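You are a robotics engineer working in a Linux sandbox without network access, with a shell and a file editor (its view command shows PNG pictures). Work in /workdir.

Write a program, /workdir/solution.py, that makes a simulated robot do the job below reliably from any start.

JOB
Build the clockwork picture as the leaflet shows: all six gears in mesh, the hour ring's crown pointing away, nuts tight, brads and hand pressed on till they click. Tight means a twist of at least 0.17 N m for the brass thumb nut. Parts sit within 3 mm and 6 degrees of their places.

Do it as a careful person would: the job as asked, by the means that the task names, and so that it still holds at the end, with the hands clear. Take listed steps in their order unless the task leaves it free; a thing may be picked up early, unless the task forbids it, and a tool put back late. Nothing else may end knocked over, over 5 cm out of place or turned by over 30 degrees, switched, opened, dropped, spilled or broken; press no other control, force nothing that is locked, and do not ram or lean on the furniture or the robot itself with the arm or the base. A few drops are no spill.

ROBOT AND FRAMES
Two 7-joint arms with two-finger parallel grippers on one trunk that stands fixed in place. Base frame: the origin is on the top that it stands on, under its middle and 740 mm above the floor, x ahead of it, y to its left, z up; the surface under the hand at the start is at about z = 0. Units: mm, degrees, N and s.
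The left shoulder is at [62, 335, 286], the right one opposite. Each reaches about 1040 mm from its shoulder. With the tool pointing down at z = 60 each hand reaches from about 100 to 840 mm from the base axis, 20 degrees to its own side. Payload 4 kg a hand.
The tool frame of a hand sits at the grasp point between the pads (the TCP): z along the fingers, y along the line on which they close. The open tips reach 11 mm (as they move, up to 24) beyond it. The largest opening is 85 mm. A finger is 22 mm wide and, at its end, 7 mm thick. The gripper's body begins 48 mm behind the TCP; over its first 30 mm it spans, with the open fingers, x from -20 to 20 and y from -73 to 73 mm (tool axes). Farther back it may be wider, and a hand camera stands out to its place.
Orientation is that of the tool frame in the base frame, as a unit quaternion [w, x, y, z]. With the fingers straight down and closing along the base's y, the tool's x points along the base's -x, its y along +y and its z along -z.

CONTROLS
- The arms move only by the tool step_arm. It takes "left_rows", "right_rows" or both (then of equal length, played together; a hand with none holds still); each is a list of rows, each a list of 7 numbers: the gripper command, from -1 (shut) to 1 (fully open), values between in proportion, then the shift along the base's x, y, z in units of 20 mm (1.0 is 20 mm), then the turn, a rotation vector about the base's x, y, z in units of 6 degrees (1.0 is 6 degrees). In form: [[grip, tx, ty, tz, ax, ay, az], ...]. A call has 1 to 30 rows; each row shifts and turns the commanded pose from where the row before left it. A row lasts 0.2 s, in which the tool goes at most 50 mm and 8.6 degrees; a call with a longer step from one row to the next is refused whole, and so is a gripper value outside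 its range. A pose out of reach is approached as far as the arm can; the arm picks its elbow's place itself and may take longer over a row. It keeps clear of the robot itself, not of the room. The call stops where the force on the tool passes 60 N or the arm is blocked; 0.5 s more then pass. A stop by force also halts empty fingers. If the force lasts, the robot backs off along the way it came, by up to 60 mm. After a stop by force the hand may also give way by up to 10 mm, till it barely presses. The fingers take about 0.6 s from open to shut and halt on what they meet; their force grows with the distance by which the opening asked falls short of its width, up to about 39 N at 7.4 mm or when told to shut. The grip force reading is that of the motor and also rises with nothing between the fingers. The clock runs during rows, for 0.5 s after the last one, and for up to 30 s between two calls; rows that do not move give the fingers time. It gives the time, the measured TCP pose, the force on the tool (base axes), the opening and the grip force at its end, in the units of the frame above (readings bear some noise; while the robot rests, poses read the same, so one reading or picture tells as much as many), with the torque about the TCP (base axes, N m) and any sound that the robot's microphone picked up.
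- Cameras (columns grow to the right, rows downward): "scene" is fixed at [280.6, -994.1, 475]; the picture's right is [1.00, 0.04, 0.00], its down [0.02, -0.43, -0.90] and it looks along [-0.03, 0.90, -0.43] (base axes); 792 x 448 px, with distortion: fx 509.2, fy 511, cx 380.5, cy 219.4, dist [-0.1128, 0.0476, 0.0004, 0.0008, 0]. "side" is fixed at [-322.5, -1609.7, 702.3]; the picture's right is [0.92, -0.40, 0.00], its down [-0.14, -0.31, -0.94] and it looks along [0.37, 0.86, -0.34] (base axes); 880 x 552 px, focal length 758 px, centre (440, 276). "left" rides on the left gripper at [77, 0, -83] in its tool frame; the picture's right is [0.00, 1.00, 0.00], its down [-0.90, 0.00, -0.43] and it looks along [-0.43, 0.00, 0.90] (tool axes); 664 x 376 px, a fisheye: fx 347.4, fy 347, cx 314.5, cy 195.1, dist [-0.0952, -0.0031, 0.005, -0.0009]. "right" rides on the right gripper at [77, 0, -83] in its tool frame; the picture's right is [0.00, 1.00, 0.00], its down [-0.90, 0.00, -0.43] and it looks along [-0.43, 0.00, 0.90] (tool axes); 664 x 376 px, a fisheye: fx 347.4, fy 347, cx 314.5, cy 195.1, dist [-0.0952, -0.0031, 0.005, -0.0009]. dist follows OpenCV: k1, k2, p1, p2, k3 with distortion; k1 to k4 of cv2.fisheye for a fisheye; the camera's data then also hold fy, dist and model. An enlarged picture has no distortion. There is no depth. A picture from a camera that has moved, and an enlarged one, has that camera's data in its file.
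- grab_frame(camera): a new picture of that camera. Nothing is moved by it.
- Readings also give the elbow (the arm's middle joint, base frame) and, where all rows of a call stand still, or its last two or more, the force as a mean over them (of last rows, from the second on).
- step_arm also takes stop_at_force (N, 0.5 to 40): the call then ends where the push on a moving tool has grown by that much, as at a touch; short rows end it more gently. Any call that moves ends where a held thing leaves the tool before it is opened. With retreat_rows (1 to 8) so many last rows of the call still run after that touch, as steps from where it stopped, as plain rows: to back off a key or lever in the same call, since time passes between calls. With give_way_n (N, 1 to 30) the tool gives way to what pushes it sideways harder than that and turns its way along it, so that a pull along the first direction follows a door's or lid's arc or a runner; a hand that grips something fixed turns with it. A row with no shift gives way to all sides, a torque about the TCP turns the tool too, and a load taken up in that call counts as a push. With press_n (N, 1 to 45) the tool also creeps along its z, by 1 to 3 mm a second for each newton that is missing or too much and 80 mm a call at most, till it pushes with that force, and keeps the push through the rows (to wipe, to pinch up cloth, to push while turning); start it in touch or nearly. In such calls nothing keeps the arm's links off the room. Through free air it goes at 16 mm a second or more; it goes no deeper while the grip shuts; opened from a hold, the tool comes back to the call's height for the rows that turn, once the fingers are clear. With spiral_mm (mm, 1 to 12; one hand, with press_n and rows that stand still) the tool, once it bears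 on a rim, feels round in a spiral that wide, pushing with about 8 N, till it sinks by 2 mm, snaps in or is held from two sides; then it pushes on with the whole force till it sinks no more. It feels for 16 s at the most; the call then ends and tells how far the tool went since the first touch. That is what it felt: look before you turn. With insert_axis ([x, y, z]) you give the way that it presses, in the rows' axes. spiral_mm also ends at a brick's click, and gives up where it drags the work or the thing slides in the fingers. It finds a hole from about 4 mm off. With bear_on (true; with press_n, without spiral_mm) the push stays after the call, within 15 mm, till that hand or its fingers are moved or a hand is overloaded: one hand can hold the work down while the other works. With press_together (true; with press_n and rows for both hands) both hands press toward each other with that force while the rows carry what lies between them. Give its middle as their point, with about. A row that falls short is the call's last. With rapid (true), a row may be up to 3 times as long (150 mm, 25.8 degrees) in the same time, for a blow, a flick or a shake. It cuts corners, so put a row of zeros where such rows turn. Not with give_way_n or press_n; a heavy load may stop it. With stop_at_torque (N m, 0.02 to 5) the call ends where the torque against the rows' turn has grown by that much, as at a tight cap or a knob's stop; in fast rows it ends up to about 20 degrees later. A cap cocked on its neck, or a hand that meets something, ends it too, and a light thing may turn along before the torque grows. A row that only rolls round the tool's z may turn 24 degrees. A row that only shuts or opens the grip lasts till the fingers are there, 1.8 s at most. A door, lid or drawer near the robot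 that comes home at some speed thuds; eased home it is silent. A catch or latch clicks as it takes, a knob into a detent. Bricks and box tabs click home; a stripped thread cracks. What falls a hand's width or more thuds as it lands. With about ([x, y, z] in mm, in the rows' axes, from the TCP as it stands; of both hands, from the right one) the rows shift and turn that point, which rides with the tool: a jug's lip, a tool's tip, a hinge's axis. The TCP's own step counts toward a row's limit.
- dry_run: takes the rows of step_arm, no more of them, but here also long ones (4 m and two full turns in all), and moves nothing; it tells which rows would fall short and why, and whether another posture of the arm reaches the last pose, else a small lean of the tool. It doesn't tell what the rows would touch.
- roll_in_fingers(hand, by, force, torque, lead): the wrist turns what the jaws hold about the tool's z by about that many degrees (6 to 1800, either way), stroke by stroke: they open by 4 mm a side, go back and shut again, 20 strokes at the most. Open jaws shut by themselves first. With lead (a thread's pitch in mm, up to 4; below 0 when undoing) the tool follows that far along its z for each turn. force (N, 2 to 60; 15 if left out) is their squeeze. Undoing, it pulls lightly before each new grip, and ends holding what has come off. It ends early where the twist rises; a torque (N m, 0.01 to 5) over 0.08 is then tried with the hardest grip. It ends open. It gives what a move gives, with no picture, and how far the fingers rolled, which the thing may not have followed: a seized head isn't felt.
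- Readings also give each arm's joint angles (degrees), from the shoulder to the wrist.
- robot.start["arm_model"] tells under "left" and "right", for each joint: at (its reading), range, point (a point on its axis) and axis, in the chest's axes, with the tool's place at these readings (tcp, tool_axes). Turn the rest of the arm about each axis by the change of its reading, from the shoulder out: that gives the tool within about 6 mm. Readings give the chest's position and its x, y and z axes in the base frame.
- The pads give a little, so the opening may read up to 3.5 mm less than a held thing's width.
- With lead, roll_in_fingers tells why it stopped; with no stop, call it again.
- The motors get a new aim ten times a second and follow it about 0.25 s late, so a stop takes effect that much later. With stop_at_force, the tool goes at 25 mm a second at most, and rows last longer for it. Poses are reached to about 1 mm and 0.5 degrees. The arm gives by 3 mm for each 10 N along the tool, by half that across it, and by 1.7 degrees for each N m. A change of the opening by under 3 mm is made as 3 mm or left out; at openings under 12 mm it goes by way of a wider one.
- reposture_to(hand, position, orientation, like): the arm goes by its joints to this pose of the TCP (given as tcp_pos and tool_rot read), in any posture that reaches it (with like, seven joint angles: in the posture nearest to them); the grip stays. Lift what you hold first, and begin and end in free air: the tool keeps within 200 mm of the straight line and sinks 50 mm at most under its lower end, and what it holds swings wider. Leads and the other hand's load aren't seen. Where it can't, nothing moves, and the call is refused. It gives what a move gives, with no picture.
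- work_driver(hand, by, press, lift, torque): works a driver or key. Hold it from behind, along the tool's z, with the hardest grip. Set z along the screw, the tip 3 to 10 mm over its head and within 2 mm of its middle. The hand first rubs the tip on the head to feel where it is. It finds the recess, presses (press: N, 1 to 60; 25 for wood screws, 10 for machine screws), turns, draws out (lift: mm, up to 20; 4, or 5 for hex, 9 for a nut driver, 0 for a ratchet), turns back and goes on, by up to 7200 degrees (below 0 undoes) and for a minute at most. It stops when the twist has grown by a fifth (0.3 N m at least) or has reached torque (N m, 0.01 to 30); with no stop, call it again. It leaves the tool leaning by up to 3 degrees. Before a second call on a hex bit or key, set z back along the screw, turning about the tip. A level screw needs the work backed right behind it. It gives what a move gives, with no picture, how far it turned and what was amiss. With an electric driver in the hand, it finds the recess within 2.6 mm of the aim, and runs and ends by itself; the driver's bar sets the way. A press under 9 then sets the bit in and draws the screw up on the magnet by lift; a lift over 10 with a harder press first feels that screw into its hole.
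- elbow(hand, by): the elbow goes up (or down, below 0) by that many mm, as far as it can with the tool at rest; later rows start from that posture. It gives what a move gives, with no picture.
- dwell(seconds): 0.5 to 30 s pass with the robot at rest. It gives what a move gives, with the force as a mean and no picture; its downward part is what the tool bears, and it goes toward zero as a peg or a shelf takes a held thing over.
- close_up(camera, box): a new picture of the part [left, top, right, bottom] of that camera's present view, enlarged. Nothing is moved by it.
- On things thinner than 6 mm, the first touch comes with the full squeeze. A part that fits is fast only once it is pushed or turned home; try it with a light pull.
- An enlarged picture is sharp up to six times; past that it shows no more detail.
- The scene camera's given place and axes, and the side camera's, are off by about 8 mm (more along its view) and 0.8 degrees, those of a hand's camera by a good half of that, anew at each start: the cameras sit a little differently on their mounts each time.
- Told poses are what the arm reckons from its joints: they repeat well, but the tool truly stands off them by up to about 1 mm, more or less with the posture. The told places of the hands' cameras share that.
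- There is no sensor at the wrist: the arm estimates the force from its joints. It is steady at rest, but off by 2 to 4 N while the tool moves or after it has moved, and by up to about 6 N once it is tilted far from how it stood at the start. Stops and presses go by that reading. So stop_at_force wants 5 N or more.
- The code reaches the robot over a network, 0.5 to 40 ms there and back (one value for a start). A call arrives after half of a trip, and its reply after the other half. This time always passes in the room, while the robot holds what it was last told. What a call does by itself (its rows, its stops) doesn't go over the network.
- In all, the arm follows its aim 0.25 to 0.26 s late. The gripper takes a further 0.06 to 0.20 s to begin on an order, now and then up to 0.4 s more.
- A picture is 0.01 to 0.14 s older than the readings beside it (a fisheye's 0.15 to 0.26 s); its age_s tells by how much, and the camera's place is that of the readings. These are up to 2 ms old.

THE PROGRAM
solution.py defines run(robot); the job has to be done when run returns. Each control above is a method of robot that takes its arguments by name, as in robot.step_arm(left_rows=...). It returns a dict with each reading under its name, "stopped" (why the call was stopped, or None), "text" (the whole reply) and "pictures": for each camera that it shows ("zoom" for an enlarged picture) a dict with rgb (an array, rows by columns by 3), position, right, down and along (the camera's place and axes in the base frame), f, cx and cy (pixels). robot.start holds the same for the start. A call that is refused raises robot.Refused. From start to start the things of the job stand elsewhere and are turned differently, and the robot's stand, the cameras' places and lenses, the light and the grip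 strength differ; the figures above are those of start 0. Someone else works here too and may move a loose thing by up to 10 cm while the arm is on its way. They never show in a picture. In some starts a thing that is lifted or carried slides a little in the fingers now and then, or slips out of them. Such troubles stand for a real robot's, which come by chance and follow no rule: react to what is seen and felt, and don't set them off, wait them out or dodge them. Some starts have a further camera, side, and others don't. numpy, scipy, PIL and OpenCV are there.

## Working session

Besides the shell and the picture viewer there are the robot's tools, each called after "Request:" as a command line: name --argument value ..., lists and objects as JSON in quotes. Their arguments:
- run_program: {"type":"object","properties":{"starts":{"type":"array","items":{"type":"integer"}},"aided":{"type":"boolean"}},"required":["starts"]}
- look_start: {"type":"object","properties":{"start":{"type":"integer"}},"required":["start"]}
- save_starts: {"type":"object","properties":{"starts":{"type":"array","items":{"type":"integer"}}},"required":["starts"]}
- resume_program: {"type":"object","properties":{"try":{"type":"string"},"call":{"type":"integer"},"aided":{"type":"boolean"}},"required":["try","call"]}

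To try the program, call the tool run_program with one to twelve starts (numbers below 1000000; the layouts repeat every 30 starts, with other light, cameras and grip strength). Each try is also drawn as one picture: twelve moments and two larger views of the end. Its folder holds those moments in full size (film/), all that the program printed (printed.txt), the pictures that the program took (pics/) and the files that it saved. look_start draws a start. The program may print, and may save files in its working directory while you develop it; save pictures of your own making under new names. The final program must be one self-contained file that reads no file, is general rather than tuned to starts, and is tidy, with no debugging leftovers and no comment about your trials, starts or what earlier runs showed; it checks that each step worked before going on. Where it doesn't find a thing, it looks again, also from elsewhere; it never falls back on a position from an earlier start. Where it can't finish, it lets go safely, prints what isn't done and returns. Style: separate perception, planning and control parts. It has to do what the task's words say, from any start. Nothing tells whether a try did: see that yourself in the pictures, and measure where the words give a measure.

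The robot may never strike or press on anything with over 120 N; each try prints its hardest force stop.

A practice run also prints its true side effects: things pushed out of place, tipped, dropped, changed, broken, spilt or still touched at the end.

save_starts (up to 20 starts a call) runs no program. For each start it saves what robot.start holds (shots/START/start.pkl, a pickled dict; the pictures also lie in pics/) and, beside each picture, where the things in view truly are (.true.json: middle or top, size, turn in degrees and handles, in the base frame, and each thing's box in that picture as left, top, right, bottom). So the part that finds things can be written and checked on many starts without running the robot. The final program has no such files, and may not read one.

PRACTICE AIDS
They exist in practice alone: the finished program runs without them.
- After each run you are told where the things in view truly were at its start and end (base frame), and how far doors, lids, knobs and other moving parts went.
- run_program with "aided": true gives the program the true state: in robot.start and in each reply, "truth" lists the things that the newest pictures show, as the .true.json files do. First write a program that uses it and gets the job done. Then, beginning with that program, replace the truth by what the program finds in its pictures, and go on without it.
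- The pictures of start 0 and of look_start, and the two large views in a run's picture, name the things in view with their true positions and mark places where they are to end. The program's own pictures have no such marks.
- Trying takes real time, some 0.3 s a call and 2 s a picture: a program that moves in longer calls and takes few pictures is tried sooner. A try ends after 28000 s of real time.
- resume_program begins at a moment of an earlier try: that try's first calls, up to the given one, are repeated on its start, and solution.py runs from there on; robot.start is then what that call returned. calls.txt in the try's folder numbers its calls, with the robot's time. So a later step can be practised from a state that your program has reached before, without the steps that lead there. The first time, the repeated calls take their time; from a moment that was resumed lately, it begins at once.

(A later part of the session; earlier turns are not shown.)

```bash
cd /workdir && cat src/e_reach.py src/f_plan.py
```

```text
# ======================================================================== planning

UPPER_ARM, FOREARM = 421.0, 314.0
WRIST = 310.0                # from the TCP back to the wrist's centre
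STRETCH = (247.0, 712.0)     # how near to and how far from its shoulder the wrist gets
TWIST_LIMIT = 152.0          # how far the last joint may turn from its middle
BEND = (10.0, 110.0)         # how little and how much the wrist may bend
SWING = (-115.0, 135.0)      # how far the arm may swing towards the trunk and outwards
BEHIND = 130.0               # how far behind its shoulder the wrist may get on the trunk's side
DOWN = np.diag([-1.0, 1.0, -1.0])


def tool_axes(yaw, tilt=0.0):
    """Fingers down, the camera looking towards yaw, the wrist leaning by tilt to the camera's side."""
    return turn(UP * yaw) @ DOWN @ turn([0, -tilt, 0])


class Reach:
    """One arm with its elbow up. A stance is the wrist's bearing, distance and height, the twist and the tilt."""

    def __init__(self, start, side):
        points = start["arm_model"][side]["point"]
        self.shoulder = np.array(start["chest position"]) + [points[0][0], points[0][1], points[1][2]]
        self.sign = 1.0 if side == "left" else -1.0

    def stance(self, pose):
        wrist = apply(pose, [0, 0, -WRIST]) - self.shoulder
        yaw = bearing(pose[:, 1]) - 90
        tilt = np.degrees(np.arctan2(pose[:3, 2] @ heading(yaw), -pose[2, 2]))
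        return np.array([bearing(wrist), np.hypot(*wrist[:2]), wrist[2], wrap(yaw - bearing(wrist) - 180), tilt])

    def pose(self, stance):
        angle, distance, height, twist, tilt = stance
        axes = tool_axes(angle + 180 + twist, tilt)
        return pose_of(self.shoulder + heading(angle) * distance + UP * height + axes[:, 2] * WRIST, axes)

    def aloft(self, outwards, distance, height, twist=0.0):
        """An upright pose, its bearing and twist counted towards the arm's own side."""
        return self.pose([self.sign * outwards, distance, height + WRIST - self.shoulder[2], self.sign * twist, 0])

    def above(self, point, twist, height):
        """An upright pose at this height from which the camera looks at the point."""
        yaw = bearing(point - self.shoulder) + 180 + self.sign * twist
        position = point + heading(yaw) * (55 - 0.25 * height) + UP * (height - point[2])
        stance = self.stance(pose_of(position, tool_axes(yaw)))
        stance[1] = np.clip(stance[1], 255, np.sqrt((STRETCH[1] - 10) ** 2 - stance[2] ** 2))
        stance[3] = np.clip(stance[3], 5 - TWIST_LIMIT, TWIST_LIMIT - 5)
        return self.pose(stance)

    def margin(self, pose):
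        """How far the pose lies within reach, and the wrist from its stops; a degree counts as a mm."""
        angle, distance, height, _, _ = self.stance(pose)
        stretch = np.hypot(distance, height)
        droop = (np.arccos(np.clip((stretch ** 2 + FOREARM ** 2 - UPPER_ARM ** 2) / (2 * stretch * FOREARM), -1, 1))
                 - np.arctan2(height, distance))
        forearm = heading(angle) * np.cos(droop) - UP * np.sin(droop)
        hinge = np.cross(forearm, pose[:3, 2])
        bend = np.degrees(np.arccos(np.clip(forearm @ pose[:3, 2], -1, 1)))
        roll = bearing([hinge @ heading(angle + 90), hinge @ np.cross(forearm, heading(angle + 90))])
        twist = bearing([-hinge @ pose[:3, 1], hinge @ pose[:3, 0]])
        return min(stretch - STRETCH[0], STRETCH[1] - stretch, distance - 170, TWIST_LIMIT - abs(twist),
                   135 - abs(roll), 3 * (bend - BEND[0]), 3 * (BEND[1] - bend),
                   self.sign * angle - SWING[0], SWING[1] - self.sign * angle,
                   BEHIND + distance * heading(min(self.sign * angle, 0))[0])

    def joints(self, pose):
        """Roughly the joint angles of this pose."""
        angle, _, _, twist, _ = self.stance(pose)
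        return [-self.sign * angle, 15.0, 0.0, 95.0, 0.0, 70.0, -self.sign * twist]

    def sweep(self, start, goal):
        """Poses that swing round the shoulder from start to goal."""
        first, last = self.stance(start), self.stance(goal)
        count = 1 + int(max(np.abs(last - first) * [0.5, 0.04, 0.04, 0.2, 0.3]))
        return [self.pose(first + (last - first) * k / count) for k in range(1, count)] + [goal]

@dataclass(eq=False)
class Part:
    shape: Shape
    pose: np.ndarray
    place: Place = None
    fixed: bool = False                          # whether it has clicked home or borne the twist
    refused: list = field(default_factory=list)  # tool poses in which taking or leaving it failed

    @property
    def middle(self):
        return apply(self.pose, self.shape.waist)

    @property
    def floor(self):
        """The height of its lowest point."""
        return max(self.middle[2] - self.shape.depth(self.pose[:3, :3]), 0)

    @property
    def raised(self):
        return self.floor > BATTEN_TOP / 2

    @property
    def fallen(self):
        """Whether it lies too far over to be taken as if it stood."""
        return lean_of(self.pose) > 55 if self.shape in GEARS + [RING] else overturned(self.pose)

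    def width(self, grasp):
        """How wide it is between the fingers: at its grip or, if it has fallen over, at its ends or its waist."""
        if self.shape is RING:
            return BAND_WIDTH if abs(apply(grasp, UP * tip_reach(BAND_WIDTH))[1]) > 10 else RING.grip_width
        if not self.fallen:
            return self.shape.grip_width
        return self.shape.height if abs(grasp[2, 1]) > 0.9 else 2 * self.shape.drums[0][0]

    def posts(self):
        x, y, radius, top = np.array(self.shape.posts, float).T
        middles, (cos, sin) = apply(self.pose, np.c_[x, y, top / 2]), np.abs(heading(lean_of(self.pose))[:2])
        return np.c_[middles[:, :2], np.hypot(radius, sin * top / 2), middles[:, 2] + cos * top / 2 + sin * radius]


@functools.lru_cache
def hand_balls(opening):
    """Balls (x, y, z, radius) in the tool frame that cover a hand, its camera and its wrist."""
    tip, gap = tip_reach(opening), opening / 2
    balls = [(0, 0, -85, 40), (0, 0, -130, 42), (87, 0, -92, 22), (55, 0, -110, 18), (-58, 0, -97, 22),
             (55, 20, -157, 32), (55, -20, -157, 32)] + [(0, 0, -z, 50) for z in range(180, 331, 50)]
    for side in (-1, 1):
        points = [box_points(np.linspace(-11, 11, 7), side * (gap + np.array([0, 3.5, 7])), (tip,)),
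                  box_points((-8, 0, 8), side * (gap + np.array([11, 15])), (tip - 5,)),
                  box_points((-11, 11), side * (gap + np.array([0, 7])), (tip - 12, tip - 25))]
        balls += [(*point, 0) for point in np.vstack(points)]
        balls += [(0, side * (gap + 16), tip - 52, 19), (0, side * 52, -65, 24)]
    return np.array(balls, float)


def post_bodies(posts):
    return [drum_points((x, y), radius + 2, 0, min(top, 300)) for x, y, radius, top in posts]


# A plate juts out over the foot of the robot's mast. What lies under it is reached on a slant.
PLATE_FRONT, PLATE_SIDE, PLATE_BOTTOM, PLATE_TOP = 71.0, 28.0, 62.0, 102.0
PLATE = box_points((-PLATE_FRONT, PLATE_FRONT), (-PLATE_SIDE, PLATE_SIDE), (PLATE_BOTTOM, PLATE_TOP))
SLANT = 0.4


def lifted(pose, lift):
    """The tool's pose so much higher, and backed out from under the plate if it is near it."""
    x, y, z = apply(pose, UP * tip_reach(0))
    under = x < PLATE_FRONT + 45 and abs(y) < PLATE_SIDE + 45 and z < PLATE_TOP
    return moved(pose, np.array([SLANT * under, 0, 1]) * lift)


class Table:
    """What is known to stand on the table."""

    def __init__(self, shoulders):
        self.board = self.leaflet = None
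        self.parts, self.battens = [], []
        self.frame = [(*shoulder[:2], 54.0, 350.0) for shoulder in shoulders]
        self.frame += [(0, 0, 48.0, PLATE_TOP), (0, 0, 30.0, 900.0)]

    def spot(self, point, height):
        """The pose on the board at this point of it and this height above the table."""
        return self.board @ upright([*point, height - BOARD_TOP])

    def loose(self, shape):
        return [part for part in self.parts if part.shape is shape and part.place is None]

    def complete(self, shape):
        return sum(part.shape is shape for part in self.parts) >= KIT[shape]

    def add(self, part):
        """A part of a kind that is complete has been moved: the nearest one known is taken to be it."""
        same = sorted(self.loose(part.shape), key=lambda other: apart(other.middle, part.middle))
        if same and (self.complete(part.shape) or apart(same[0].middle, part.middle) < 10):
            self.parts.remove(same[0])
        if not self.complete(part.shape):
            self.parts.append(part)
        if part.shape is RING and part.raised and not self.battens:
            self.battens = [(x, y, 7.0, BATTEN_TOP) for x, y, _ in apply(part.pose, BATTENS)]

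    def occupant(self, place):
        return next((part for part in self.parts if part.place is place), None)

    def move_board(self, board):
        for part in self.parts:
            if part.place is not None:
                part.pose = board @ inverse(self.board) @ part.pose
        self.board = board

    def posts(self, but=None, battens=True):
        """Upright cylinders (x, y, radius, top) that cover what stands on the table and on the board."""
        rows = self.frame + self.battens * battens
        if self.board is not None:
            rows += [(*self.spot(pin, 0)[:2, 3], 3.0, 41.0) for pin in PINS]
            rows += [(*self.spot(stud, 0)[:2, 3], 3.5, 50.0) for stud in STUDS]
        return np.vstack([rows] + [part.posts() for part in self.parts if part is not but])

    def bodies(self):
        """The corners of convex bodies that cover all of it but the battens, on which the ring may lie."""
        xs, ys = np.outer(BOARD_HALF + 13, (-1, 1))
        board = apply(self.board, box_points(xs, ys, (-BOARD_TOP, 0)))
        return post_bodies(self.posts(battens=False)) + [PLATE, board, easel_corners(self.leaflet)]

    def decoys(self, shape):
        """Bodies that cover what might be taken for a part of this kind; of a mounted gear that is its hub."""
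        posts = [part.posts()[-1:] if part.place and part.shape in GEARS else part.posts()
                 for part in self.parts if part.shape.colour == shape.colour]
        return post_bodies(np.vstack([self.frame] + posts)) + [PLATE, easel_corners(self.leaflet)]

    def footings(self, eye, point, lift):
        """Where a thing may lie whose middle, lift above its footing, is seen from the eye in line with this point."""
        found, broad = [], [post for post in self.posts() if post[2] > 15 and post[3] < 50]
        for height in sorted({0, BOARD_TOP, *(round(top) for *_, top in broad)}):
            spot = eye + (point - eye) * (eye[2] - height - lift) / (eye[2] - point[2]) - UP * lift
            on_board = (np.abs(apply(inverse(self.board), spot)[:2]) < BOARD_HALF).all()
            tops = [round(top) for x, y, radius, top in broad if apart(spot, (x, y)) < radius]
            if height in tops + [BOARD_TOP * on_board]:
                found.append(spot)
        return found

    def room(self, balls, posts):
        """The smallest sideways gap between these balls and anything that reaches up to them."""
        low = balls[:, 2] - balls[:, 3]
        gaps = np.linalg.norm(balls[:, None, :2] - posts[:, :2], axis=2) - posts[:, 2] - balls[:, 3:]
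        room = np.min(gaps, where=low[:, None] < posts[:, 3] + 0.5, initial=999.0)
        x, y, z, radius = balls.T
        front = PLATE_FRONT - SLANT * np.maximum(PLATE_BOTTOM - z - radius, 0)
        gaps = np.hypot(np.maximum(np.abs(x) - front, 0), np.maximum(np.abs(y) - PLATE_SIDE, 0)) - radius
        room = np.min(gaps, where=low < PLATE_TOP + 0.5, initial=room)
        if self.board is not None:
            over = np.abs(apply(inverse(self.board), balls[:, :3])[:, :2])
            for *half, top in BOARD_BLOCKS:
                room = np.min((over - half).max(axis=1) - radius, where=low < top + 0.5, initial=room)
        if self.leaflet is not None:
            x, y, z = apply(inverse(self.leaflet), balls[:, :3]).T
            cos, sin = heading(LEAFLET_LEAN)[:2]
            gaps = np.max([z * sin - x * cos, np.abs(y) - LEAFLET_WIDTH / 2, z - LEAFLET_LENGTH * cos,
                           x - EASEL_DEPTH], axis=0)
            room = min(room, (gaps - radius - np.clip(z / 6 - 4, -2, 10)).min())
        return room

    def hand_room(self, pose, opening, posts):
        balls = hand_balls(round(opening))
        return self.room(np.c_[apply(pose, balls[:, :3]), balls[:, 3]], posts)


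def route(reach, table, start, goal, opening, load=None):
    """Poses that lead from start to goal within reach and clear of everything; None if there are none."""
    posts = table.posts(but=load) + [0, 0, 0, 12]
    rooms = [table.hand_room(pose, opening, posts) for pose in (start, goal)]
    wanted, margin = min(12.0, min(rooms) - 1), min(-6.0, reach.margin(start) - 1)

    def clear(a, b):
        return all(reach.margin(pose) > margin and table.hand_room(pose, opening, posts) >= wanted
                   for pose in reach.sweep(a, b))

    def exits(pose):
        found = []
        level = pose_of(pose[:3, 3], tool_axes(bearing(pose[:, 1]) - 90))
        for base, height, distance, swing in itertools.product([pose] + [level] * (lean_of(pose) < 170), (0, 220, 340),
                                                               (999, 420, 280), (0, -15, 15)):
            stance = reach.stance(at_height(base, max(height, pose[2, 3])))
            via = reach.pose([stance[0] + swing, min(stance[1], distance), *stance[2:]])
            if clear(pose, via):
                found.append((np.linalg.norm(via[:3, 3] - pose[:3, 3]), via))
        return found

    if rooms[1] < 0 or reach.margin(goal) < -6:
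        return None
    if clear(start, goal):
        return reach.sweep(start, goal)
    detours = sorted(itertools.product(exits(start), exits(goal)), key=lambda two: two[0][0] + two[1][0])
    for (_, out), (_, into) in detours:
        if clear(out, into):
            return reach.sweep(start, out) + reach.sweep(out, into) + reach.sweep(into, goal)
    return None


HOVER = 75.0
PLAY = 8.0  # how much wider than a part the fingers open to let go of it, and at least to take it
ROUND_TURNS = range(0, 360, 15)
TILTS = (0, 12, -12, 20, -20, 28, -28, 2, -2, 35, -35, 42, -42)  # a slight tilt stands for a grip with the pads' end
LEAVING_TILTS = range(42, -67, -3)
ON_ITS_SIDE = 60.0  # with less unrest than this a part rights itself
LUG_HOLDS = [(heading(yaw) * (LUG + 4.5), yaw, 7.0) for yaw in (0, 180)]  # these keep the ring under the camera
BAND_HOLDS = [(heading(angle + half) * BAND, angle + flip, depth) for angle in range(40, 141, 20)
              for half, flip, depth in itertools.product((0, 180), (0, 180), (5.0, 1.2))]


def hub_grasps(shape, tilt):
    """Tool poses in a part's frame that hold it by its middle, with the pads' lower corner when tilted."""
    slope, found = np.sin(np.radians(abs(tilt))), []
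    edge = min(4.5, 1.4 / slope) if tilt else 11  # from that corner to the part's axis
    height = shape.grip_height + edge * slope - min(3 * slope, 0.9)
    reach = np.array([np.sign(tilt) * (11 - edge), 0, tip_reach(shape.grip_width)])
    for yaw in range(0, 360, 10):
        over_pointer = shape is HAND and abs(wrap(yaw, 180)) > 20
        if tilt or not over_pointer:
            axes = tool_axes(yaw, tilt)
            found.append(pose_of(UP * (height + 1.5 * over_pointer) - axes @ reach, axes))
    return found


def ring_grasps(ring, tilt, holds):
    """Tool poses in the ring's frame for these holds (point, yaw, depth), no deeper than the table allows."""
    found = []
    for point, yaw, deepest in holds:
        axes, middle = tool_axes(yaw, tilt), point + UP * RING.height / 2
        across, _, along = np.abs(ring.pose[2, :3] @ axes)
        free = apply(ring.pose, middle)[2] - (1.5 if ring.raised else RING.grip_height)
        depth = min(deepest, (free - 11 * across) / along)
        if depth + 4.5 * np.sin(np.radians(tilt)) > 0.4:
            found.append(pose_of(middle + axes[:, 2] * (depth - tip_reach(RING.grip_width)), axes))
    return found


def waist_grasps(part, tilt):
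    """Tool poses in an overturned part's frame that hold it round its waist or by its ends, clear of its footing."""
    cos, sin = heading(abs(tilt))[:2]
    free = part.middle[2] - part.floor - (1.5 if part.raised else 0.7)
    edge = np.clip((free - cos) / sin, 4, 12) if abs(tilt) > 5 else 4.5 if tilt else 11  # from the pads' lower corner
    reach = np.array([np.sign(tilt) * (11 - edge), 0, -min((free - edge * sin) / cos, 5)])
    if part.shape is HAND and not aslant(part.pose):
        yaws = yaw_of(part.pose) + np.array([0, 180])
    elif aslant(part.pose):
        by_ends = abs(lean_of(part.pose) - 90) < 15 and part.shape is not HAND
        yaws = bearing(part.pose[:, 2]) + np.arange(0, 360, 90 if by_ends else 180)
    else:
        yaws = ROUND_TURNS
    found = [inverse(part.pose) @ pose_of(part.middle, tool_axes(yaw, tilt)) for yaw in yaws]
    return [grasp @ pose_of(-reach - UP * tip_reach(part.width(grasp))) for grasp in found]


def grasps(part, tilt, to_fit):
    if part.shape is RING:
        return ring_grasps(part, tilt, LUG_HOLDS if to_fit else LUG_HOLDS + BAND_HOLDS)
    return waist_grasps(part, tilt) if part.fallen else hub_grasps(part.shape, tilt)


def unrest(shape, rotation):
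    """How far from upright a part stays when it is set down like this."""
    lean, tall = lean_of(rotation), shape.depth(rotation) > 15
    if lean < (74 if tall else 25):
        return lean * (0.1 if tall else 0.6)
    return ON_ITS_SIDE + (max(84 - lean, 2.5 * (lean - 84)) if abs(lean - 87) < 11 and not tall else 40)


def righting(part, grasp):
    """The unrest and the rotation in which the part is best set down from this grasp."""
    if not part.fallen:
        return 0, np.eye(3)
    options = [(tool_axes(0, tilt) @ grasp[:3, :3].T, 0.05 * abs(tilt) + max(-42 - tilt, 0)) for tilt in LEAVING_TILTS]
    rated = [(unrest(part.shape, rotation) + strain, rotation) for rotation, strain in options]
    return min(rated, key=lambda one: one[0])


def pinch_of(shape, grasp):
    """The point between the pads about which a held part may swing, in the tool's frame."""
    point = [np.sign(grasp[0, 3]) * LUG, 0, RING.height / 2] if shape is RING else UP * (shape.grip_height + 4)
    return apply(inverse(grasp), point)


def merit(reach, table, pose, opening, posts):
    """How comfortably the arm works at this pose, up to 30; below 0 if it cannot."""
    margin = min(reach.margin(pose), reach.margin(lifted(pose, HOVER)))
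    room = min(table.hand_room(lifted(pose, lift), opening, posts) for lift in (0, 12)) if margin > 0 else -1
    return min(room, 16) + min(margin / 2, 14) if room > 2 else -1


def takings(reach, table, part, tilt, to_fit=False):
    """The grasps that this arm can take the part with and their merits, the best first."""
    posts, found = table.posts(but=part), []
    for grasp in grasps(part, tilt, to_fit):
        pose = part.pose @ grasp
        if abs(pose[2, 1]) < 0.2 and not any(gap(pose, other) < 22 for other in part.refused):
            found.append((merit(reach, table, pose, part.width(grasp) + PLAY, posts), grasp))
    return sorted((one for one in found if one[0] > 0), key=lambda one: -one[0])


def leavings(reach, table, part, grasp, poses):
    """The poses in which the part may end and their merits with this grasp, the best first."""
    posts, opening = table.posts(but=part), part.width(grasp) + PLAY
    rated = [(merit(reach, table, pose @ grasp, opening, posts), pose) for pose in poses]
    return sorted(rated, key=lambda one: (-round(one[0]), abs(reach.stance(one[1] @ grasp)[3])))


def endings(table, place):
    """The poses in which a part sits rightly in its place; a gear's teeth face the gaps of the one before."""
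    shape, seat = place.shape, table.spot(place.point, place.seat)
    if shape in (RING, HAND):
        return [seat]
    if shape not in GEARS[1:]:
        return [seat @ upright(np.zeros(3), yaw) for yaw in ROUND_TURNS]
    before = table.occupant(STEPS[STEPS.index(place) - 1])
    towards = bearing(seat[:3, 3] - before.pose[:3, 3])
    tooth = towards + 180 + (0.5 - (yaw_of(before.pose) - towards) / before.shape.period) * shape.period
    return [upright(seat[:3, 3], yaw) for yaw in np.arange(0, 359, shape.period) + tooth]


def sits_right(table, place, pose):
    offset = inverse(table.spot(place.point, place.seat)) @ pose
    askew = abs(yaw_of(offset)) if place.shape.period == 360 else 0
    high = offset[2, 3] > (1.5 if place.shape is NUT else 2.6)
    return np.hypot(*offset[:2, 3]) < 2.5 and not high and lean_of(offset) < 4 and askew < 5


def plan_fitting(reaches, table, part, place):
    """The merit, arm and grasp that bring the part to its place in one go; None if there is none."""
    best = None
    tilts = TILTS[:7] if part.shape is RING else (0,) if lean_of(part.pose) < 12 else ()
    for reach, tilt in itertools.product(reaches, tilts):
        bonus = -0.3 * abs(tilt) - apart(part.middle, reach.shoulder) / 150
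        for taking, grasp in takings(reach, table, part, tilt, to_fit=True):
            if best and taking + bonus <= best[0]:
                break
            leaving = leavings(reach, table, part, grasp, endings(table, place))[0][0]
            if leaving > 0 and (best is None or min(taking, leaving) + bonus > best[0]):
                best = (min(taking, leaving) + bonus, reach, grasp)
    return best


def plan_fetching(reaches, table, part):
    """The merit, arm and grasp that take the part from where it lies, and right it most; None if there is none."""
    options = []
    for reach, tilt in itertools.product(reaches, TILTS):
        strain = 0.4 * abs(tilt) + 3 * (tilt != 0) + apart(part.middle, reach.shoulder) / 300
        options += [(taking - strain - righting(part, grasp)[0], reach, grasp)
                    for taking, grasp in takings(reach, table, part, tilt)[:4]]
    return max(options, key=lambda option: option[0], default=None)


def prospect(reaches, table, part, pose, place):
    """How well the work would go on with the part set down in this pose."""
    lying, stands = part.pose, unrest(part.shape, pose[:3, :3]) < ON_ITS_SIDE
    part.pose = upright([*pose[:2, 3], 0], yaw_of(pose)) if stands else pose
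    plan = plan_fitting(reaches, table, part, place) if stands else plan_fetching(reaches, table, part)
    part.pose = lying
    return max(plan[0] + (0 if stands else 28), 0) if plan else 0


def plan_resting(reaches, reach, table, part, grasp, attitude, place):
    """A free pose on the table for the held part, from which it can be brought to its place if there is such a pose."""
    posts = table.posts(but=part)
    spots = [table.spot(point[:2], 0)[:3, 3] for point in box_points(range(-210, 151, 30), range(-420, 421, 30), (0,))]
    clearance = max(part.shape.radius, part.fallen * part.width(grasp)) + 22
    spots = [spot for spot in spots if table.room(np.array([[*spot, clearance]]), posts) > 0
             and all(apart(spot, other[:3, 3]) > 90 for other in part.refused)]
    spots.sort(key=lambda spot: apart(spot, part.middle) + apart(spot, table.board[:3, 3]))
    best = (-1, None)
    for spot in spots:
        poses = [part.shape.lying(spot, turn(UP * yaw) @ attitude) for yaw in ROUND_TURNS]
        for leaving, pose in leavings(reach, table, part, grasp, poses)[:6 if overturned(attitude) else 1]:
            if leaving > max(best[0], 0):
                ahead = prospect(reaches, table, part, pose, place) if place else leaving
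                best = max(best, (min(leaving, ahead), pose), key=lambda one: one[0])
        if best[0] > 17:
            break
    return best[1]
```

```bash
cd /workdir && cat src/g_control.py
```

```text
# ======================================================================== control

ROW_SHIFT, ROW_TURN, CALL_ROWS = 20.0, 6.0, 30
FULL_OPENING = 85.0


class Setback(Exception):
    """Something did not go as planned, and may be tried anew."""


class Arm:
    """Moves one arm and takes pictures with its camera."""

    def __init__(self, robot, side):
        self.robot, self.side = robot, side
        self.reach = Reach(robot.start, side)
        self.reading = robot.start
        self.aim, self.rests = self.pose, 1
        self.jaws = 1.0
        self.clicked = False  # whether a click was heard since this was last cleared
        self.cramped = False  # whether its posture has kept it from following
        self.bumped = False   # whether it has run into something
        self.mount = np.eye(4)
        self.lens = self.look()
        self.seat = inverse(self.pose) @ self.lens.told

    @property
    def pose(self):
        w, x, y, z = self.reading[self.side + "_tool_rot"]
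        return pose_of(self.reading[self.side + "_tcp_pos"], Rotation.from_quat([x, y, z, w]).as_matrix())

    @property
    def opening(self):
        return self.reading[self.side + "_opening"]

    @property
    def span(self):
        """The widest that the jaws stand during the next move."""
        return max(self.opening, (self.jaws + 1) * FULL_OPENING / 2)

    @property
    def twist(self):
        """The twist of its stance, counted on past half a turn as the last joint has gone."""
        joint = -self.reach.sign * self.reading[self.side + "_joint angles"][6]
        return joint + wrap(self.reach.stance(self.aim)[3] - joint)

    def call(self, control, **arguments):
        try:
            return getattr(self.robot, control)(**arguments)
        except self.robot.Refused as why:
            self.aim = self.pose
            raise Setback(f"{control} was refused: {why}") from why

    def note(self, reading, as_aimed=False):
        """Keeps the commanded pose in step with the readings, averaging out their scatter; returns what went wrong."""
        self.reading = reading
        self.clicked |= any(sound in str(reading.get("heard")) for sound in ("snap", "click"))
        self.bumped |= "passed its limit" in str(reading["stopped"])
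        miss = gap(self.aim, self.pose)
        trace("    MISS", miss, reading["text"][:700]) if as_aimed and miss > 25 else None
        self.rests = min(self.rests + 1, 6) if as_aimed and miss < 3 else 1
        shift, spin = difference(self.aim, self.pose)
        self.aim = pose_of(self.aim[:3, 3] + shift / self.rests, turn(spin / self.rests) @ self.aim[:3, :3])
        if as_aimed and miss > 25:
            self.cramped = True
            return "it fell short"
        return reading["stopped"]

    def play(self, steps, **options):
        """Sends steps of shift and turn; returns why they were stopped, if they were."""
        for first in range(0, len(steps), CALL_ROWS):
            rows = []
            for shift, spin in steps[first:first + CALL_ROWS]:
                rows.append([self.jaws, *(shift / ROW_SHIFT).tolist(), *(spin / ROW_TURN).tolist()])
                self.aim = pose_of(self.aim[:3, 3] + shift, turn(spin) @ self.aim[:3, :3])
            reading = self.call("step_arm", **{self.side + "_rows": rows}, **options)
            stopped = self.note(reading, not reading["stopped"] and "press_n" not in options)
            if stopped:
                return stopped
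        return None

    def follow(self, poses, pace=40.0, **options):
        """Goes through these poses, at most pace mm to a row."""
        steps, here = [], self.aim
        for pose in poses:
            shift, spin = difference(here, pose)
            count = 1 + int(max(np.linalg.norm(shift) / pace, np.linalg.norm(spin) / 8))
            steps, here = steps + [(shift / count, spin / count)] * count, pose
        return self.play(merged(steps, pace) + still(2), **options)

    def go(self, poses, pace=40.0):
        """Follows poses in free air and checks that it got there; a small miss is made good."""
        stopped = self.follow(poses, pace)
        if not stopped and 3 <= gap(poses[-1], self.pose) < 25:
            stopped = self.follow(poses[-1:], pace)
        if stopped or gap(poses[-1], self.pose) >= 3:
            raise Setback(f"the {self.side} arm did not get there: {stopped or 'out of reach'}")

    def feel(self, goal, pace, force=8.0):
        """Goes slowly towards the goal till it touches something; returns how far above the goal it ends."""
        self.follow([goal], pace, stop_at_force=force)
        trace("    feel", self.pose[:3, 3] - goal[:3, 3], self.reading[self.side + "_wrist_force"], str(self.reading["stopped"])[:70])
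        return self.pose[2, 3] - goal[2, 3]

    def press(self, force, rows=5, **options):
        return self.play(still(rows), press_n=force, **options)

    def set_jaws(self, opening):
        self.jaws = float(np.clip(2 * opening / FULL_OPENING - 1, -1, 1))

    def grip(self, opening):
        self.set_jaws(opening)
        self.play(still(1))

    def roll(self, angle, torque):
        """Screws down what lies between the fingers; returns how far they rolled and whether the torque came."""
        reading = self.call("roll_in_fingers", hand=self.side, by=float(angle), lead=THREAD_PITCH, torque=torque)
        stopped = self.note(reading)
        self.set_jaws(self.opening)
        trace("    roll", angle, torque, self.pose[:3, 3], self.reading.get("fingers rolled"), self.reading.get("strokes"), stopped, self.reach.stance(self.pose))
        if stopped and "twist" not in stopped:
            raise Setback(f"the {self.side} hand could not turn the nut: {stopped}")
        return self.reading["fingers rolled"], bool(stopped)

    def reposture(self, pose):
        x, y, z, w = Rotation.from_matrix(pose[:3, :3]).as_quat().tolist()
        self.note(self.call("reposture_to", hand=self.side, position=pose[:3, 3].tolist(), orientation=[w, x, y, z],
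                            like=self.reach.joints(pose)))
        self.cramped = False

    def view(self, reading, name):
        fingers = [apply(self.pose, body) for body in finger_bodies(self.opening)]
        return View(reading["pictures"][name], self.mount).without(fingers)

    def look(self):
        return self.view(self.call("grab_frame", camera=self.side), self.side)

    def look_at(self, points):
        """An enlarged picture of as much of these points as is in view."""
        pixels = self.lens.at(self.pose @ self.seat @ self.mount).project(points)
        size = np.array(self.lens.rgb.shape[1::-1])
        low, high = (np.clip(corner, 0, size) for corner in (pixels.min(axis=0) - 6, pixels.max(axis=0) + 6))
        if min(high - low) < 16:
            raise Setback(f"the {self.side} camera does not face what it should see")
        half = np.maximum((high - low) / 2, 40)
        middle = np.clip((high + low) / 2, half, size - half)
        box = np.round([*(middle - half), *(middle + half)]).astype(int).tolist()
        return self.view(self.call("close_up", camera=self.side, box=box), "zoom")


def still(count):
    return [(np.zeros(3), np.zeros(3))] * count


def merged(steps, pace):
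    """Joins neighbouring steps as long as they fit into one row."""
    joined = steps[:1]
    for shift, spin in steps[1:]:
        both = (joined[-1][0] + shift, turn_vector(turn(spin) @ turn(joined[-1][1])))
        if np.linalg.norm(both[0]) <= pace and np.linalg.norm(both[1]) <= 8:
            joined[-1] = both
        else:
            joined.append((shift, spin))
    return joined
```

```bash
cd /workdir && cat src/h_job.py
```

```text
# ======================================================================== the job

SAFE_HEIGHT = 335.0
CARRY_HEIGHT = 92.0
ATTEMPTS = 10
BUMPS = 3  # after so many the hands stay up
# Bearing, distance, height and twist of the poses from which an arm looks over the table.
OVERVIEWS = [(-35, 430, SAFE_HEIGHT, 0), (-30, 320, SAFE_HEIGHT, 140), (-55, 330, SAFE_HEIGHT, 120)]
SURVEYS = [(-62, 330, 250, 20), (-20, 290, 230, 0), (50, 290, 230, 0), (15, 430, SAFE_HEIGHT, 0),
           (15, 330, SAFE_HEIGHT, 140), (-30, 300, 250, 110)]
# Twist and height of the poses from which an arm looks at the rivets to calibrate its camera.
CALIBRATIONS = [(130, 200), (45, 115), (-45, 200), (-130, 115), (-90, 160), (0, 150), (90, 130)]
GLANCES = [(0, 220), (110, 160), (-110, 160)]  # the same for looking round a place where a part was lost


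def overview_stops(arm, swing):
    return [(arm, arm.reach.aloft(outwards + swing, *rest)) for outwards, *rest in OVERVIEWS]


class Builder:
    def __init__(self, robot):
        self.arms = [Arm(robot, side) for side in ("left", "right")]
        self.reaches = [arm.reach for arm in self.arms]
        self.table = Table([reach.shoulder for reach in self.reaches])
        self.busy = None   # the arm that is out over the table
        self.held = None   # the part in its fingers
        self.grasp = None  # the tool's pose in that part's frame
        self.ready = False  # whether the part can be fitted as it is held
        self.bumps = 0
        self.done = []

    # ---------------------------------------------------------------- getting about

    def travel(self, arm, goal):
        if self.busy not in (None, arm):
            self.park(self.busy)
        self.busy = arm
        if arm.cramped:
            self.straighten(arm)
        if arm.bumped:
            self.take_stock(arm)
        if self.bumps >= BUMPS and goal[2, 3] < SAFE_HEIGHT - 1:
            raise Setback("something unseen is in the way")
        self.rise(arm)
        excess = arm.twist - np.clip(arm.twist, -TWIST_LIMIT, TWIST_LIMIT)
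        if abs(excess) > 4:
            arm.go([pose_of(arm.aim[:3, 3], turn(-UP * excess) @ arm.aim[:3, :3])])
        poses = route(arm.reach, self.table, arm.aim, goal, arm.span, self.held)
        if poses is None:
            raise Setback(f"the {arm.side} arm has no clear way")
        arm.go(poses, pace=25 if self.held else 45)

    def rise(self, arm, height=CARRY_HEIGHT):
        if arm.aim[2, 3] < height - 3:
            arm.go([lifted(arm.aim, height - arm.aim[2, 3])], pace=20)

    def straighten(self, arm):
        """Brings the arm, high above everything, into the posture that the plans count on."""
        with contextlib.suppress(Setback):
            self.rise(arm, SAFE_HEIGHT + 25)
        self.rise(arm, SAFE_HEIGHT - 80)
        for outwards in (5, 35, -25):
            with contextlib.suppress(Setback):
                return arm.reposture(arm.reach.aloft(outwards, 330, SAFE_HEIGHT + 25))
        raise Setback(f"the {arm.side} arm cannot change its posture")

    def take_stock(self, arm):
        """After a bump the arm goes up and looks anew where the leaflet stands."""
        arm.bumped, self.bumps = False, self.bumps + 1
        self.rise(arm, SAFE_HEIGHT - 50)
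        stops = [stop for swing in (0, -25) for stop in overview_stops(arm, swing)]
        self.place_leaflet([arm.look() for _ in itertools.chain([arm], self.tour(stops))])

    def park(self, arm):
        twist = np.clip(arm.twist * arm.reach.sign, -90, 90)
        self.travel(arm, arm.reach.aloft(50, 330, SAFE_HEIGHT, twist))
        self.busy = None

    def get_ready(self):
        for arm in self.arms:
            self.straighten(arm)
        for arm in self.arms:
            self.park(arm)

    def tour(self, stops):
        """Takes each arm to its pose, leaving out those that it cannot get to."""
        for arm, pose in stops:
            try:
                self.travel(arm, pose)
            except Setback:
                trace("  skipped", sys.exc_info()[1])
                continue
            yield arm

    # ---------------------------------------------------------------- finding things

    def find_everything(self):
        overviews = self.find_board()
        for arm in self.arms[::-1]:
            self.calibrate(arm)
            self.place_leaflet([view.at(view.told @ own.mount) for own, view in overviews])
            for _ in self.tour((arm, arm.reach.aloft(*stance)) for stance in SURVEYS):
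                self.scan(arm)
        trace("found", len(self.table.parts), six(self.table.leaflet))

    def find_board(self):
        """Looks from high up till the board and the leaflet are found; returns the views and their arms."""
        overviews = []
        for swing in (0, 25, -25):
            stops = [stop for arm in self.arms for stop in overview_stops(arm, swing)]
            overviews += [(arm, arm.look()) for arm in self.tour(stops)]
            board, leaflet = (find([view for _, view in overviews]) for find in (rough_board, find_leaflet))
            if board is not None and leaflet is not None:
                self.table.board, self.table.leaflet = board, leaflet
                return overviews
        raise Setback("the board and the leaflet are not both to be seen")

    def place_leaflet(self, views):
        leaflet = find_leaflet(views)
        if leaflet is not None:
            self.table.leaflet = leaflet

    def calibrate(self, arm):
        board, sightings = self.table.board, []
        for _ in self.tour((arm, arm.reach.above(board[:3, 3], *stance)) for stance in CALIBRATIONS):
            view = arm.look_at(apply(board, RIVETS * 1.15))
            points, pixels = find_rivets(view, board, rough=True)
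            if len(points) >= 7:
                sightings.append((view, points, pixels))
            if len(sightings) >= 4:
                mount, found, error = calibrate(sightings, board)
                trace("mount", six(mount), six(found), error, [len(s[1]) for s in sightings])
                if error < 0.25:
                    arm.mount, self.table.board = mount, found
                    return
                sightings.remove(min(sightings, key=lambda sighting: len(sighting[1])))
        raise Setback(f"the {arm.side} camera cannot make out the board's rivets")

    def scan(self, arm, lost=None):
        """Looks for parts that are not yet known; one of the lost kind may lie any way up, and anywhere."""
        view = arm.look()
        chart = Chart(view.without(self.table.bodies()))
        if chart.table is None:
            return
        for middle, radius in chart.blobs():
            if self.table.room(np.array([[*middle[:2], 0, 0]]), self.table.posts(battens=False)) > 3:
                with contextlib.suppress(Setback):
                    found = identify(arm.look_at(drum_points(middle, radius + 12, 0, 20)), middle, radius, lost)
                    trace("    blob", middle[:2], radius, found and found[0].name, found and six(found[1]))
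                    if found:
                        self.table.add(Part(*found))
        if lost and not self.table.complete(lost):
            covered = covered_spots(view.without(post_bodies(self.table.posts())), self.table.board)
            coloured = Chart(view.without(self.table.decoys(lost))).spots(lost.colour, chart.table)
            for point in covered[:2] + coloured[:4]:
                with contextlib.suppress(Setback):
                    if self.pick_out(arm, lost, self.table.footings(view.eye, point, 0.7 * lost.height)):
                        return

    def pick_out(self, arm, shape, points):
        """Looks for a part that lies at one of these points among other things; returns whether it is there."""
        if not points:
            return False
        reach = 8 + 0.7 * shape.radius
        view = arm.look_at(np.vstack([drum_points(one, shape.radius + reach, one[2], one[2] + 20) for one in points]))
        keep("pick", view, shape.name, points)
        fit = locate(view.without(self.table.decoys(shape)), shape, points, reach, True)
        if fit:
            trace("    picked", six(fit.pose))
            self.table.add(Part(shape, fit.pose))
        return bool(fit)

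    def search(self, shape, near=None):
        """Looks for a loose part of this kind, first round the given point and then everywhere."""
        stops = [(arm, arm.reach.aloft(*stance)) for arm in self.arms for stance in SURVEYS]
        if near is not None:
            arm = self.busy
            stops = [(arm, arm.reach.above(near, twist * arm.reach.sign, height)) for twist, height in GLANCES] + stops
        self.rise(self.busy)
        for arm in self.arms:
            arm.set_jaws(FULL_OPENING)
        known = len(self.table.loose(shape))
        for arm in self.tour(stops):
            self.scan(arm, shape)
            if len(self.table.loose(shape)) > known:
                return

    def find_again(self, part):
        self.table.parts.remove(part)
        self.search(part.shape, part.middle * [1, 1, 0])

    def sight_board(self, arm):
        board = fit_board(arm.look_at(apply(self.table.board, RIVETS * 1.1)), self.table.board)
        if board is None:
            raise Setback("the board does not show")
        trace("  board", six(board))
        self.table.move_board(upright([*board[:2, 3], BOARD_TOP], yaw_of(board)))
        return board

    def look_at_part(self, arm, shape, pose, margin):
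        return arm.look_at(apply(pose, drum_points((0, 0), shape.radius + margin, 0, shape.height)))

    def sight_held(self, arm, slack):
        """Measures how the part sits in the fingers."""
        shape, guess = self.held.shape, arm.pose @ inverse(self.grasp)
        view = self.look_at_part(arm, shape, guess, 8)
        fit = measure_held(view, shape, guess, arm.pose @ pose_of(pinch_of(shape, self.grasp)), slack)
        trace("  held", six(inverse(arm.pose) @ guess)[:3], (np.array(difference(guess, fit.pose)) @ arm.pose[:3, :3]).ravel(), fit.quality, fit.extent)
        keep("held", view, shape.name, guess, arm.pose, fit.pose)
        if not fit.good:
            raise Setback(f"the {shape.name} does not show in the fingers")
        self.grasp = inverse(fit.pose) @ arm.pose

    def sight_seat(self, arm, place, yaw):
        """The pose of the part on this pin, seen from elsewhere too unless it sits right; None if there is none."""
        seat, pose = upright(self.table.spot(place.point, place.seat)[:3, 3], yaw), None
        others = self.tour((arm, arm.reach.above(seat[:3, 3], twist, 125)) for twist in (0, 80, -80))
        for _ in itertools.chain([arm], others):
            view = self.look_at_part(arm, place.shape, seat, 14)
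            fit = measure_on_pin(view, place.shape, seat, place.mouth - place.seat)
            trace("  seat", six(inverse(seat) @ fit.pose), fit.quality, fit.extent)
            keep("seat", view, place.shape.name, seat, arm.pose, fit.pose)
            if fit.quality > (0.72 if place.fast else 0.6) and fit.extent > 0.45:
                if pose is not None or sits_right(self.table, place, fit.pose):
                    return fit.pose
                pose = fit.pose
        return pose

    # ---------------------------------------------------------------- taking and leaving

    def sight_lying(self, arm, part, pose):
        """Measures the part under the hand; returns the tool's pose, made to follow it."""
        shape, before = part.shape, part.pose
        view = self.look_at_part(arm, shape, before, 14)
        fit = measure_resting(view, shape, before, 12, 25 if aslant(before) else 180)
        trace("  lies", shape.name, arm.side, six(fit.pose), fit.quality, fit.extent, arm.reach.stance(pose))
        keep("lies", view, shape.name, before, arm.pose, fit.pose)
        if not fit.good:
            self.find_again(part)
            raise Setback(f"the {shape.name} was not where it had been")
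        axis = 2 if aslant(before) else 0
        spin = wrap(bearing(fit.pose[:, axis]) - bearing(before[:, axis])) if axis or shape.period == 360 else 0
        middle, part.pose = part.middle, fit.pose
        if apart(middle, part.middle) > 6 or abs(spin) > 8 or abs(lean_of(before) - lean_of(fit.pose)) > 8:
            part.refused.clear()
            raise Setback(f"the {shape.name} has moved")
        return moved(spun(pose, middle, spin), part.middle - middle)

    def take(self, arm, part, grasp):
        name, pose, width = part.shape.name, part.pose @ grasp, part.width(grasp)
        room = self.table.hand_room(pose, width + PLAY, self.table.posts(but=part))
        opening = width + PLAY + np.clip(2 * (room - 4), 0, 7)
        part.refused.append(pose)
        self.rise(arm)
        arm.set_jaws(opening)
        self.travel(arm, lifted(pose, HOVER))
        pose = self.sight_lying(arm, part, pose)
        arm.go([lifted(pose, 30)], pace=20)
        if arm.feel(pose, 3.0) > 2.5:
            raise Setback(f"the fingers met something on their way down to the {name}")
        arm.grip(0)
        trace("  opening", arm.opening, arm.pose[:3, 3] - pose[:3, 3])
        if abs(arm.opening - width) > max(3, 0.14 * width):
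            arm.grip(opening)
            raise Setback(f"the fingers missed the {name}")
        self.held, self.grasp = part, inverse(part.pose) @ arm.pose
        part.refused.clear()
        if self.ready and lean_of(pose) > 175 and lean_of(part.pose) < 5:
            self.sight_held(arm, (2, 1, 0.3, 0.3, 0.5, 3))

    def holds(self, arm):
        return arm.opening > 0.72 * self.held.width(self.grasp)

    def check_hold(self, arm):
        if not self.holds(arm):
            raise Setback(f"the {self.held.shape.name} slipped out of the fingers")

    def let_go(self, arm):
        part, self.held = self.held, None
        part.refused.clear()
        pose = arm.pose @ inverse(self.grasp)
        arm.grip(part.width(self.grasp) + PLAY)
        part.pose = pose

    def put_down(self, arm, place=None):
        """Sets the held part on a free spot; one that had fallen over is turned towards upright and looked at anew."""
        part, fallen = self.held, self.held.fallen
        attitudes = [righting(part, self.grasp)[1]] + [part.pose[:3, :3]] * fallen
        spots = (plan_resting(self.reaches, arm.reach, self.table, part, self.grasp, one, place) for one in attitudes)
        spot = next((spot for spot in spots if spot is not None), None)
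        if spot is None:
            raise Setback("there is no free spot on the table")
        pose = spot @ self.grasp
        part.refused.append(pose)
        trace("  resting", apply(spot, part.shape.waist), lean_of(spot), arm.reach.stance(pose))
        self.travel(arm, lifted(pose, CARRY_HEIGHT - pose[2, 3]))
        arm.go([lifted(pose, 15)], pace=20)
        arm.feel(moved(pose, -2 * UP), 1.2)
        self.check_hold(arm)
        self.let_go(arm)
        part.pose = spot
        if fallen:
            self.find_again(part)

    def choose(self, place):
        """A part to take up and the plan for it: one to fit, else one to set down better, else one in its way."""
        parts = self.table.loose(place.shape)
        beside = [other for other in self.table.parts if other.place is None and other.shape is not place.shape
                  and any(apart(other.middle, part.middle) < other.shape.radius + 40 for part in parts)]
        fitting = functools.partial(plan_fitting, place=place)
        for planner, candidates in ((fitting, parts), (plan_fetching, parts), (plan_fetching, beside)):
            plans = [(plan, part) for part in candidates if (plan := planner(self.reaches, self.table, part))]
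            if plans:
                (_, reach, grasp), part = max(plans, key=lambda one: one[0][0])
                return self.arms[self.reaches.index(reach)], part, grasp, planner is fitting
            if planner is plan_fetching and any(part.refused for part in parts):
                break
        for part in parts:
            part.refused.clear()
        raise Setback(f"the {place.shape.name} is out of reach")

    def fetch(self, place):
        """Gets a part for this place into the fingers, first righting it or setting it within better reach."""
        for _ in range(6):
            if not self.table.loose(place.shape):
                self.search(place.shape)
            if not self.table.loose(place.shape):
                raise Setback(f"no {place.shape.name} is to be seen")
            arm, part, grasp, self.ready = self.choose(place)
            self.take(arm, part, grasp)
            if self.ready:
                return
            self.put_down(arm, place if part.shape is place.shape else None)
        raise Setback(f"the {place.shape.name} cannot be brought to its place")

    # ---------------------------------------------------------------- fitting

    def line_up(self, arm, place):
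        """Brings the held part over its place; returns the pose in which it will be home."""
        ending = leavings(arm.reach, self.table, self.held, self.grasp, endings(self.table, place))[0][1]
        self.travel(arm, at_height(ending @ self.grasp, CARRY_HEIGHT))
        self.check_hold(arm)
        on_board = inverse(self.table.board) @ ending
        board = self.sight_board(arm)
        self.sight_held(arm, (2, 0.5, 1.0, 0.4, 1.5, 3))
        return board @ on_board

    def lower(self, arm, seat, clearance):
        """Lowers the held part from this far above its seat till it touches; returns how far short it stays."""
        arm.go([moved(seat @ self.grasp, UP * clearance)], pace=15)
        short = arm.feel(moved(seat @ self.grasp, -UP), 1.2) - 1
        self.check_hold(arm)
        return short

    def slip_on(self, arm, place):
        """Puts the held part onto its pin, as far as it goes without force; returns the pose of its seat."""
        seat = self.line_up(arm, place)
        short = self.lower(arm, seat, place.mouth + 4 - place.seat)
        on_teeth = place.shape in GEARS and abs(short - GEAR_THICKNESS) < 2
        if short > place.rest and not on_teeth:
            arm.press(10, rows=2, spiral_mm=3)
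            self.check_hold(arm)
            short = arm.pose[2, 3] - (seat @ self.grasp)[2, 3]
            trace("  spiral", short, (arm.pose - seat @ self.grasp)[:2, 3], arm.reading["stopped"])
        for share in (0.2, -0.2, 0.45) if place.shape in GEARS else ():
            if abs(short - GEAR_THICKNESS) < 2.5:
                short = self.lower(arm, seat @ upright(np.zeros(3), share * place.shape.period), GEAR_THICKNESS + 3)
        trace("  short", short)
        if short > place.rest:
            raise Setback(f"the {place.shape.name} stopped {short:.1f} mm short of its seat")
        return seat

    def stand_over(self, arm, part, height, opening):
        """The upright pose at this height over a mounted part; the hand is brought above it if it is not there."""
        position = apply(part.pose, UP * height)
        if apart(arm.aim[:3, 3], position) < 4 and lean_of(arm.aim) > 175:
            return pose_of(position, tool_axes(bearing(arm.aim[:, 1]) - 90))
        grasp = pose_of(UP * height, DOWN)
        turns = [upright(part.pose[:3, 3], yaw) for yaw in ROUND_TURNS]
        pose = leavings(arm.reach, self.table, part, grasp, turns)[0][1] @ grasp
        arm.set_jaws(opening)
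        self.travel(arm, at_height(pose, CARRY_HEIGHT))
        return pose

    def press_home(self, arm, part):
        """Presses on the part with the shut fingertips; returns whether it clicked."""
        self.rise(arm)
        top = self.stand_over(arm, part, part.shape.height + tip_reach(0), 0)
        arm.set_jaws(0)
        arm.go([moved(top, UP * 12)], pace=10)
        arm.clicked = False
        arm.feel(moved(top, -6 * UP), 1.0)
        for force in (25, 35, 45):
            arm.press(force)
            trace("  press", force, arm.pose[:3, 3] - top[:3, 3], arm.reading[arm.side + "_wrist_force"])
            if arm.clicked:
                break
        self.rise(arm)
        arm.grip(FULL_OPENING)
        return arm.clicked

    def tighten(self, arm, nut):
        """Runs the nut down and tightens it; returns whether it then bears the twist."""
        for _ in range(6):
            pose = self.stand_over(arm, nut, NUT.grip_height + tip_reach(NUT.grip_width), NUT.grip_width + PLAY)
            if arm.feel(pose, 3.0) > 2.5:
                raise Setback("the fingers met something on their way down to the nut")
            short = max(nut.pose[2, 3] - nut.place.seat, 0)
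            rolled, seized = arm.roll(min(360 * short / THREAD_PITCH + 180, 900), NUT_TORQUE)
            nut.pose = moved(nut.pose, -UP * min(rolled / 360 * THREAD_PITCH, short))
            if seized or short == 0:
                arm.roll(60, NUT_TORQUE)
                if arm.roll(45, NUT_PROOF)[1]:
                    return True
        return False

    def mount(self, place):
        """Brings a part onto its pin and lets go of it."""
        if self.held is None:
            self.fetch(place)
        arm, part = self.busy, self.held
        arm.clicked = False
        self.slip_on(arm, place)
        self.let_go(arm)
        part.place, part.fixed = place, arm.clicked and place.shape in (BRAD, HAND)
        return part

    def fit(self, place):
        """One step of the leaflet, taken up where a setback may have left it."""
        part = self.table.occupant(place) or self.mount(place)
        arm, name = self.busy, place.shape.name
        if place.fast and not part.fixed:
            part.fixed = self.tighten(arm, part) if place.shape is NUT else self.press_home(arm, part)
        self.rise(arm)
        self.sight_board(arm)
        pose = self.sight_seat(arm, place, yaw_of(part.pose))
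        if pose is None and not part.fixed:
            self.find_again(part)
            raise Setback(f"the {name} does not show in its place")
        part.pose = part.pose if pose is None else pose
        if pose is not None and not sits_right(self.table, place, pose):
            part.place = place if place.fast else None
            raise Setback(f"the {name} does not sit right")
        if place.fast and not part.fixed:
            raise Setback(f"the {name} is not fast")

    def recover(self, place, attempt):
        """Looks for a part that has slipped out, or sets one down that will not go on, to take it anew."""
        arm, part = self.busy, self.held
        if part is None:
            return
        if self.holds(arm):
            if attempt % 2 or not self.ready:
                self.put_down(arm, place if part.shape is place.shape else None)
            return
        self.held, part.pose = None, arm.pose @ inverse(self.grasp)
        self.rise(arm)
        arm.grip(FULL_OPENING)
        over_pin = self.ready and apart(part.middle, self.table.spot(place.point, 0)[:3, 3]) < 15
        pose = self.sight_seat(arm, place, yaw_of(part.pose)) if over_pin else None
        if pose is None:
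            self.find_again(part)
        else:
            part.pose, part.place = pose, place

    def take_step(self, place, attempt):
        if attempt:
            self.recover(place, attempt - 1)
        self.fit(place)

    def build(self):
        for place in STEPS[len(self.done):]:
            checkpoint(self, f"step {len(self.done)} {place.shape.name}")
            persist(functools.partial(self.take_step, place), ATTEMPTS, f"fit the {place.shape.name}")
            self.done.append(place)

    def withdraw(self, attempt):
        """Sets down what is held, on a free spot or else where the hand is, and takes the hand away from the work."""
        arm = self.busy
        if self.held and not attempt:
            self.put_down(arm)
        elif self.held:
            arm.feel(at_height(arm.aim, tip_reach(arm.opening)), 3.0)
            self.let_go(arm)
        if arm:
            self.park(arm)


def persist(action, attempts, aim):
    """Tries the action, which is told the number of the attempt, till it gets through without a setback."""
    for attempt in range(attempts):
        try:
            return action(attempt)
        except Setback as why:
            print("Setback:", why)
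            checkpoint(BUILDER[0], "setback")
    raise Setback(f"could not {aim}")


@contextlib.contextmanager
def reporting():
    try:
        yield
    except Setback as why:
        print("Giving up:", why)


def run(robot):
    builder = Builder(robot)
    with reporting():
        persist(lambda _: builder.get_ready(), 3, "get the arms ready")
        persist(lambda _: builder.find_everything(), 3, "survey the table")
        builder.build()
    with reporting():
        persist(builder.withdraw, 3, "take the hands clear")
    missing = [place.shape.name for place in STEPS if place not in builder.done]
    print("Not done: " + ", ".join(missing) if missing else "The clockwork picture is built.")
```

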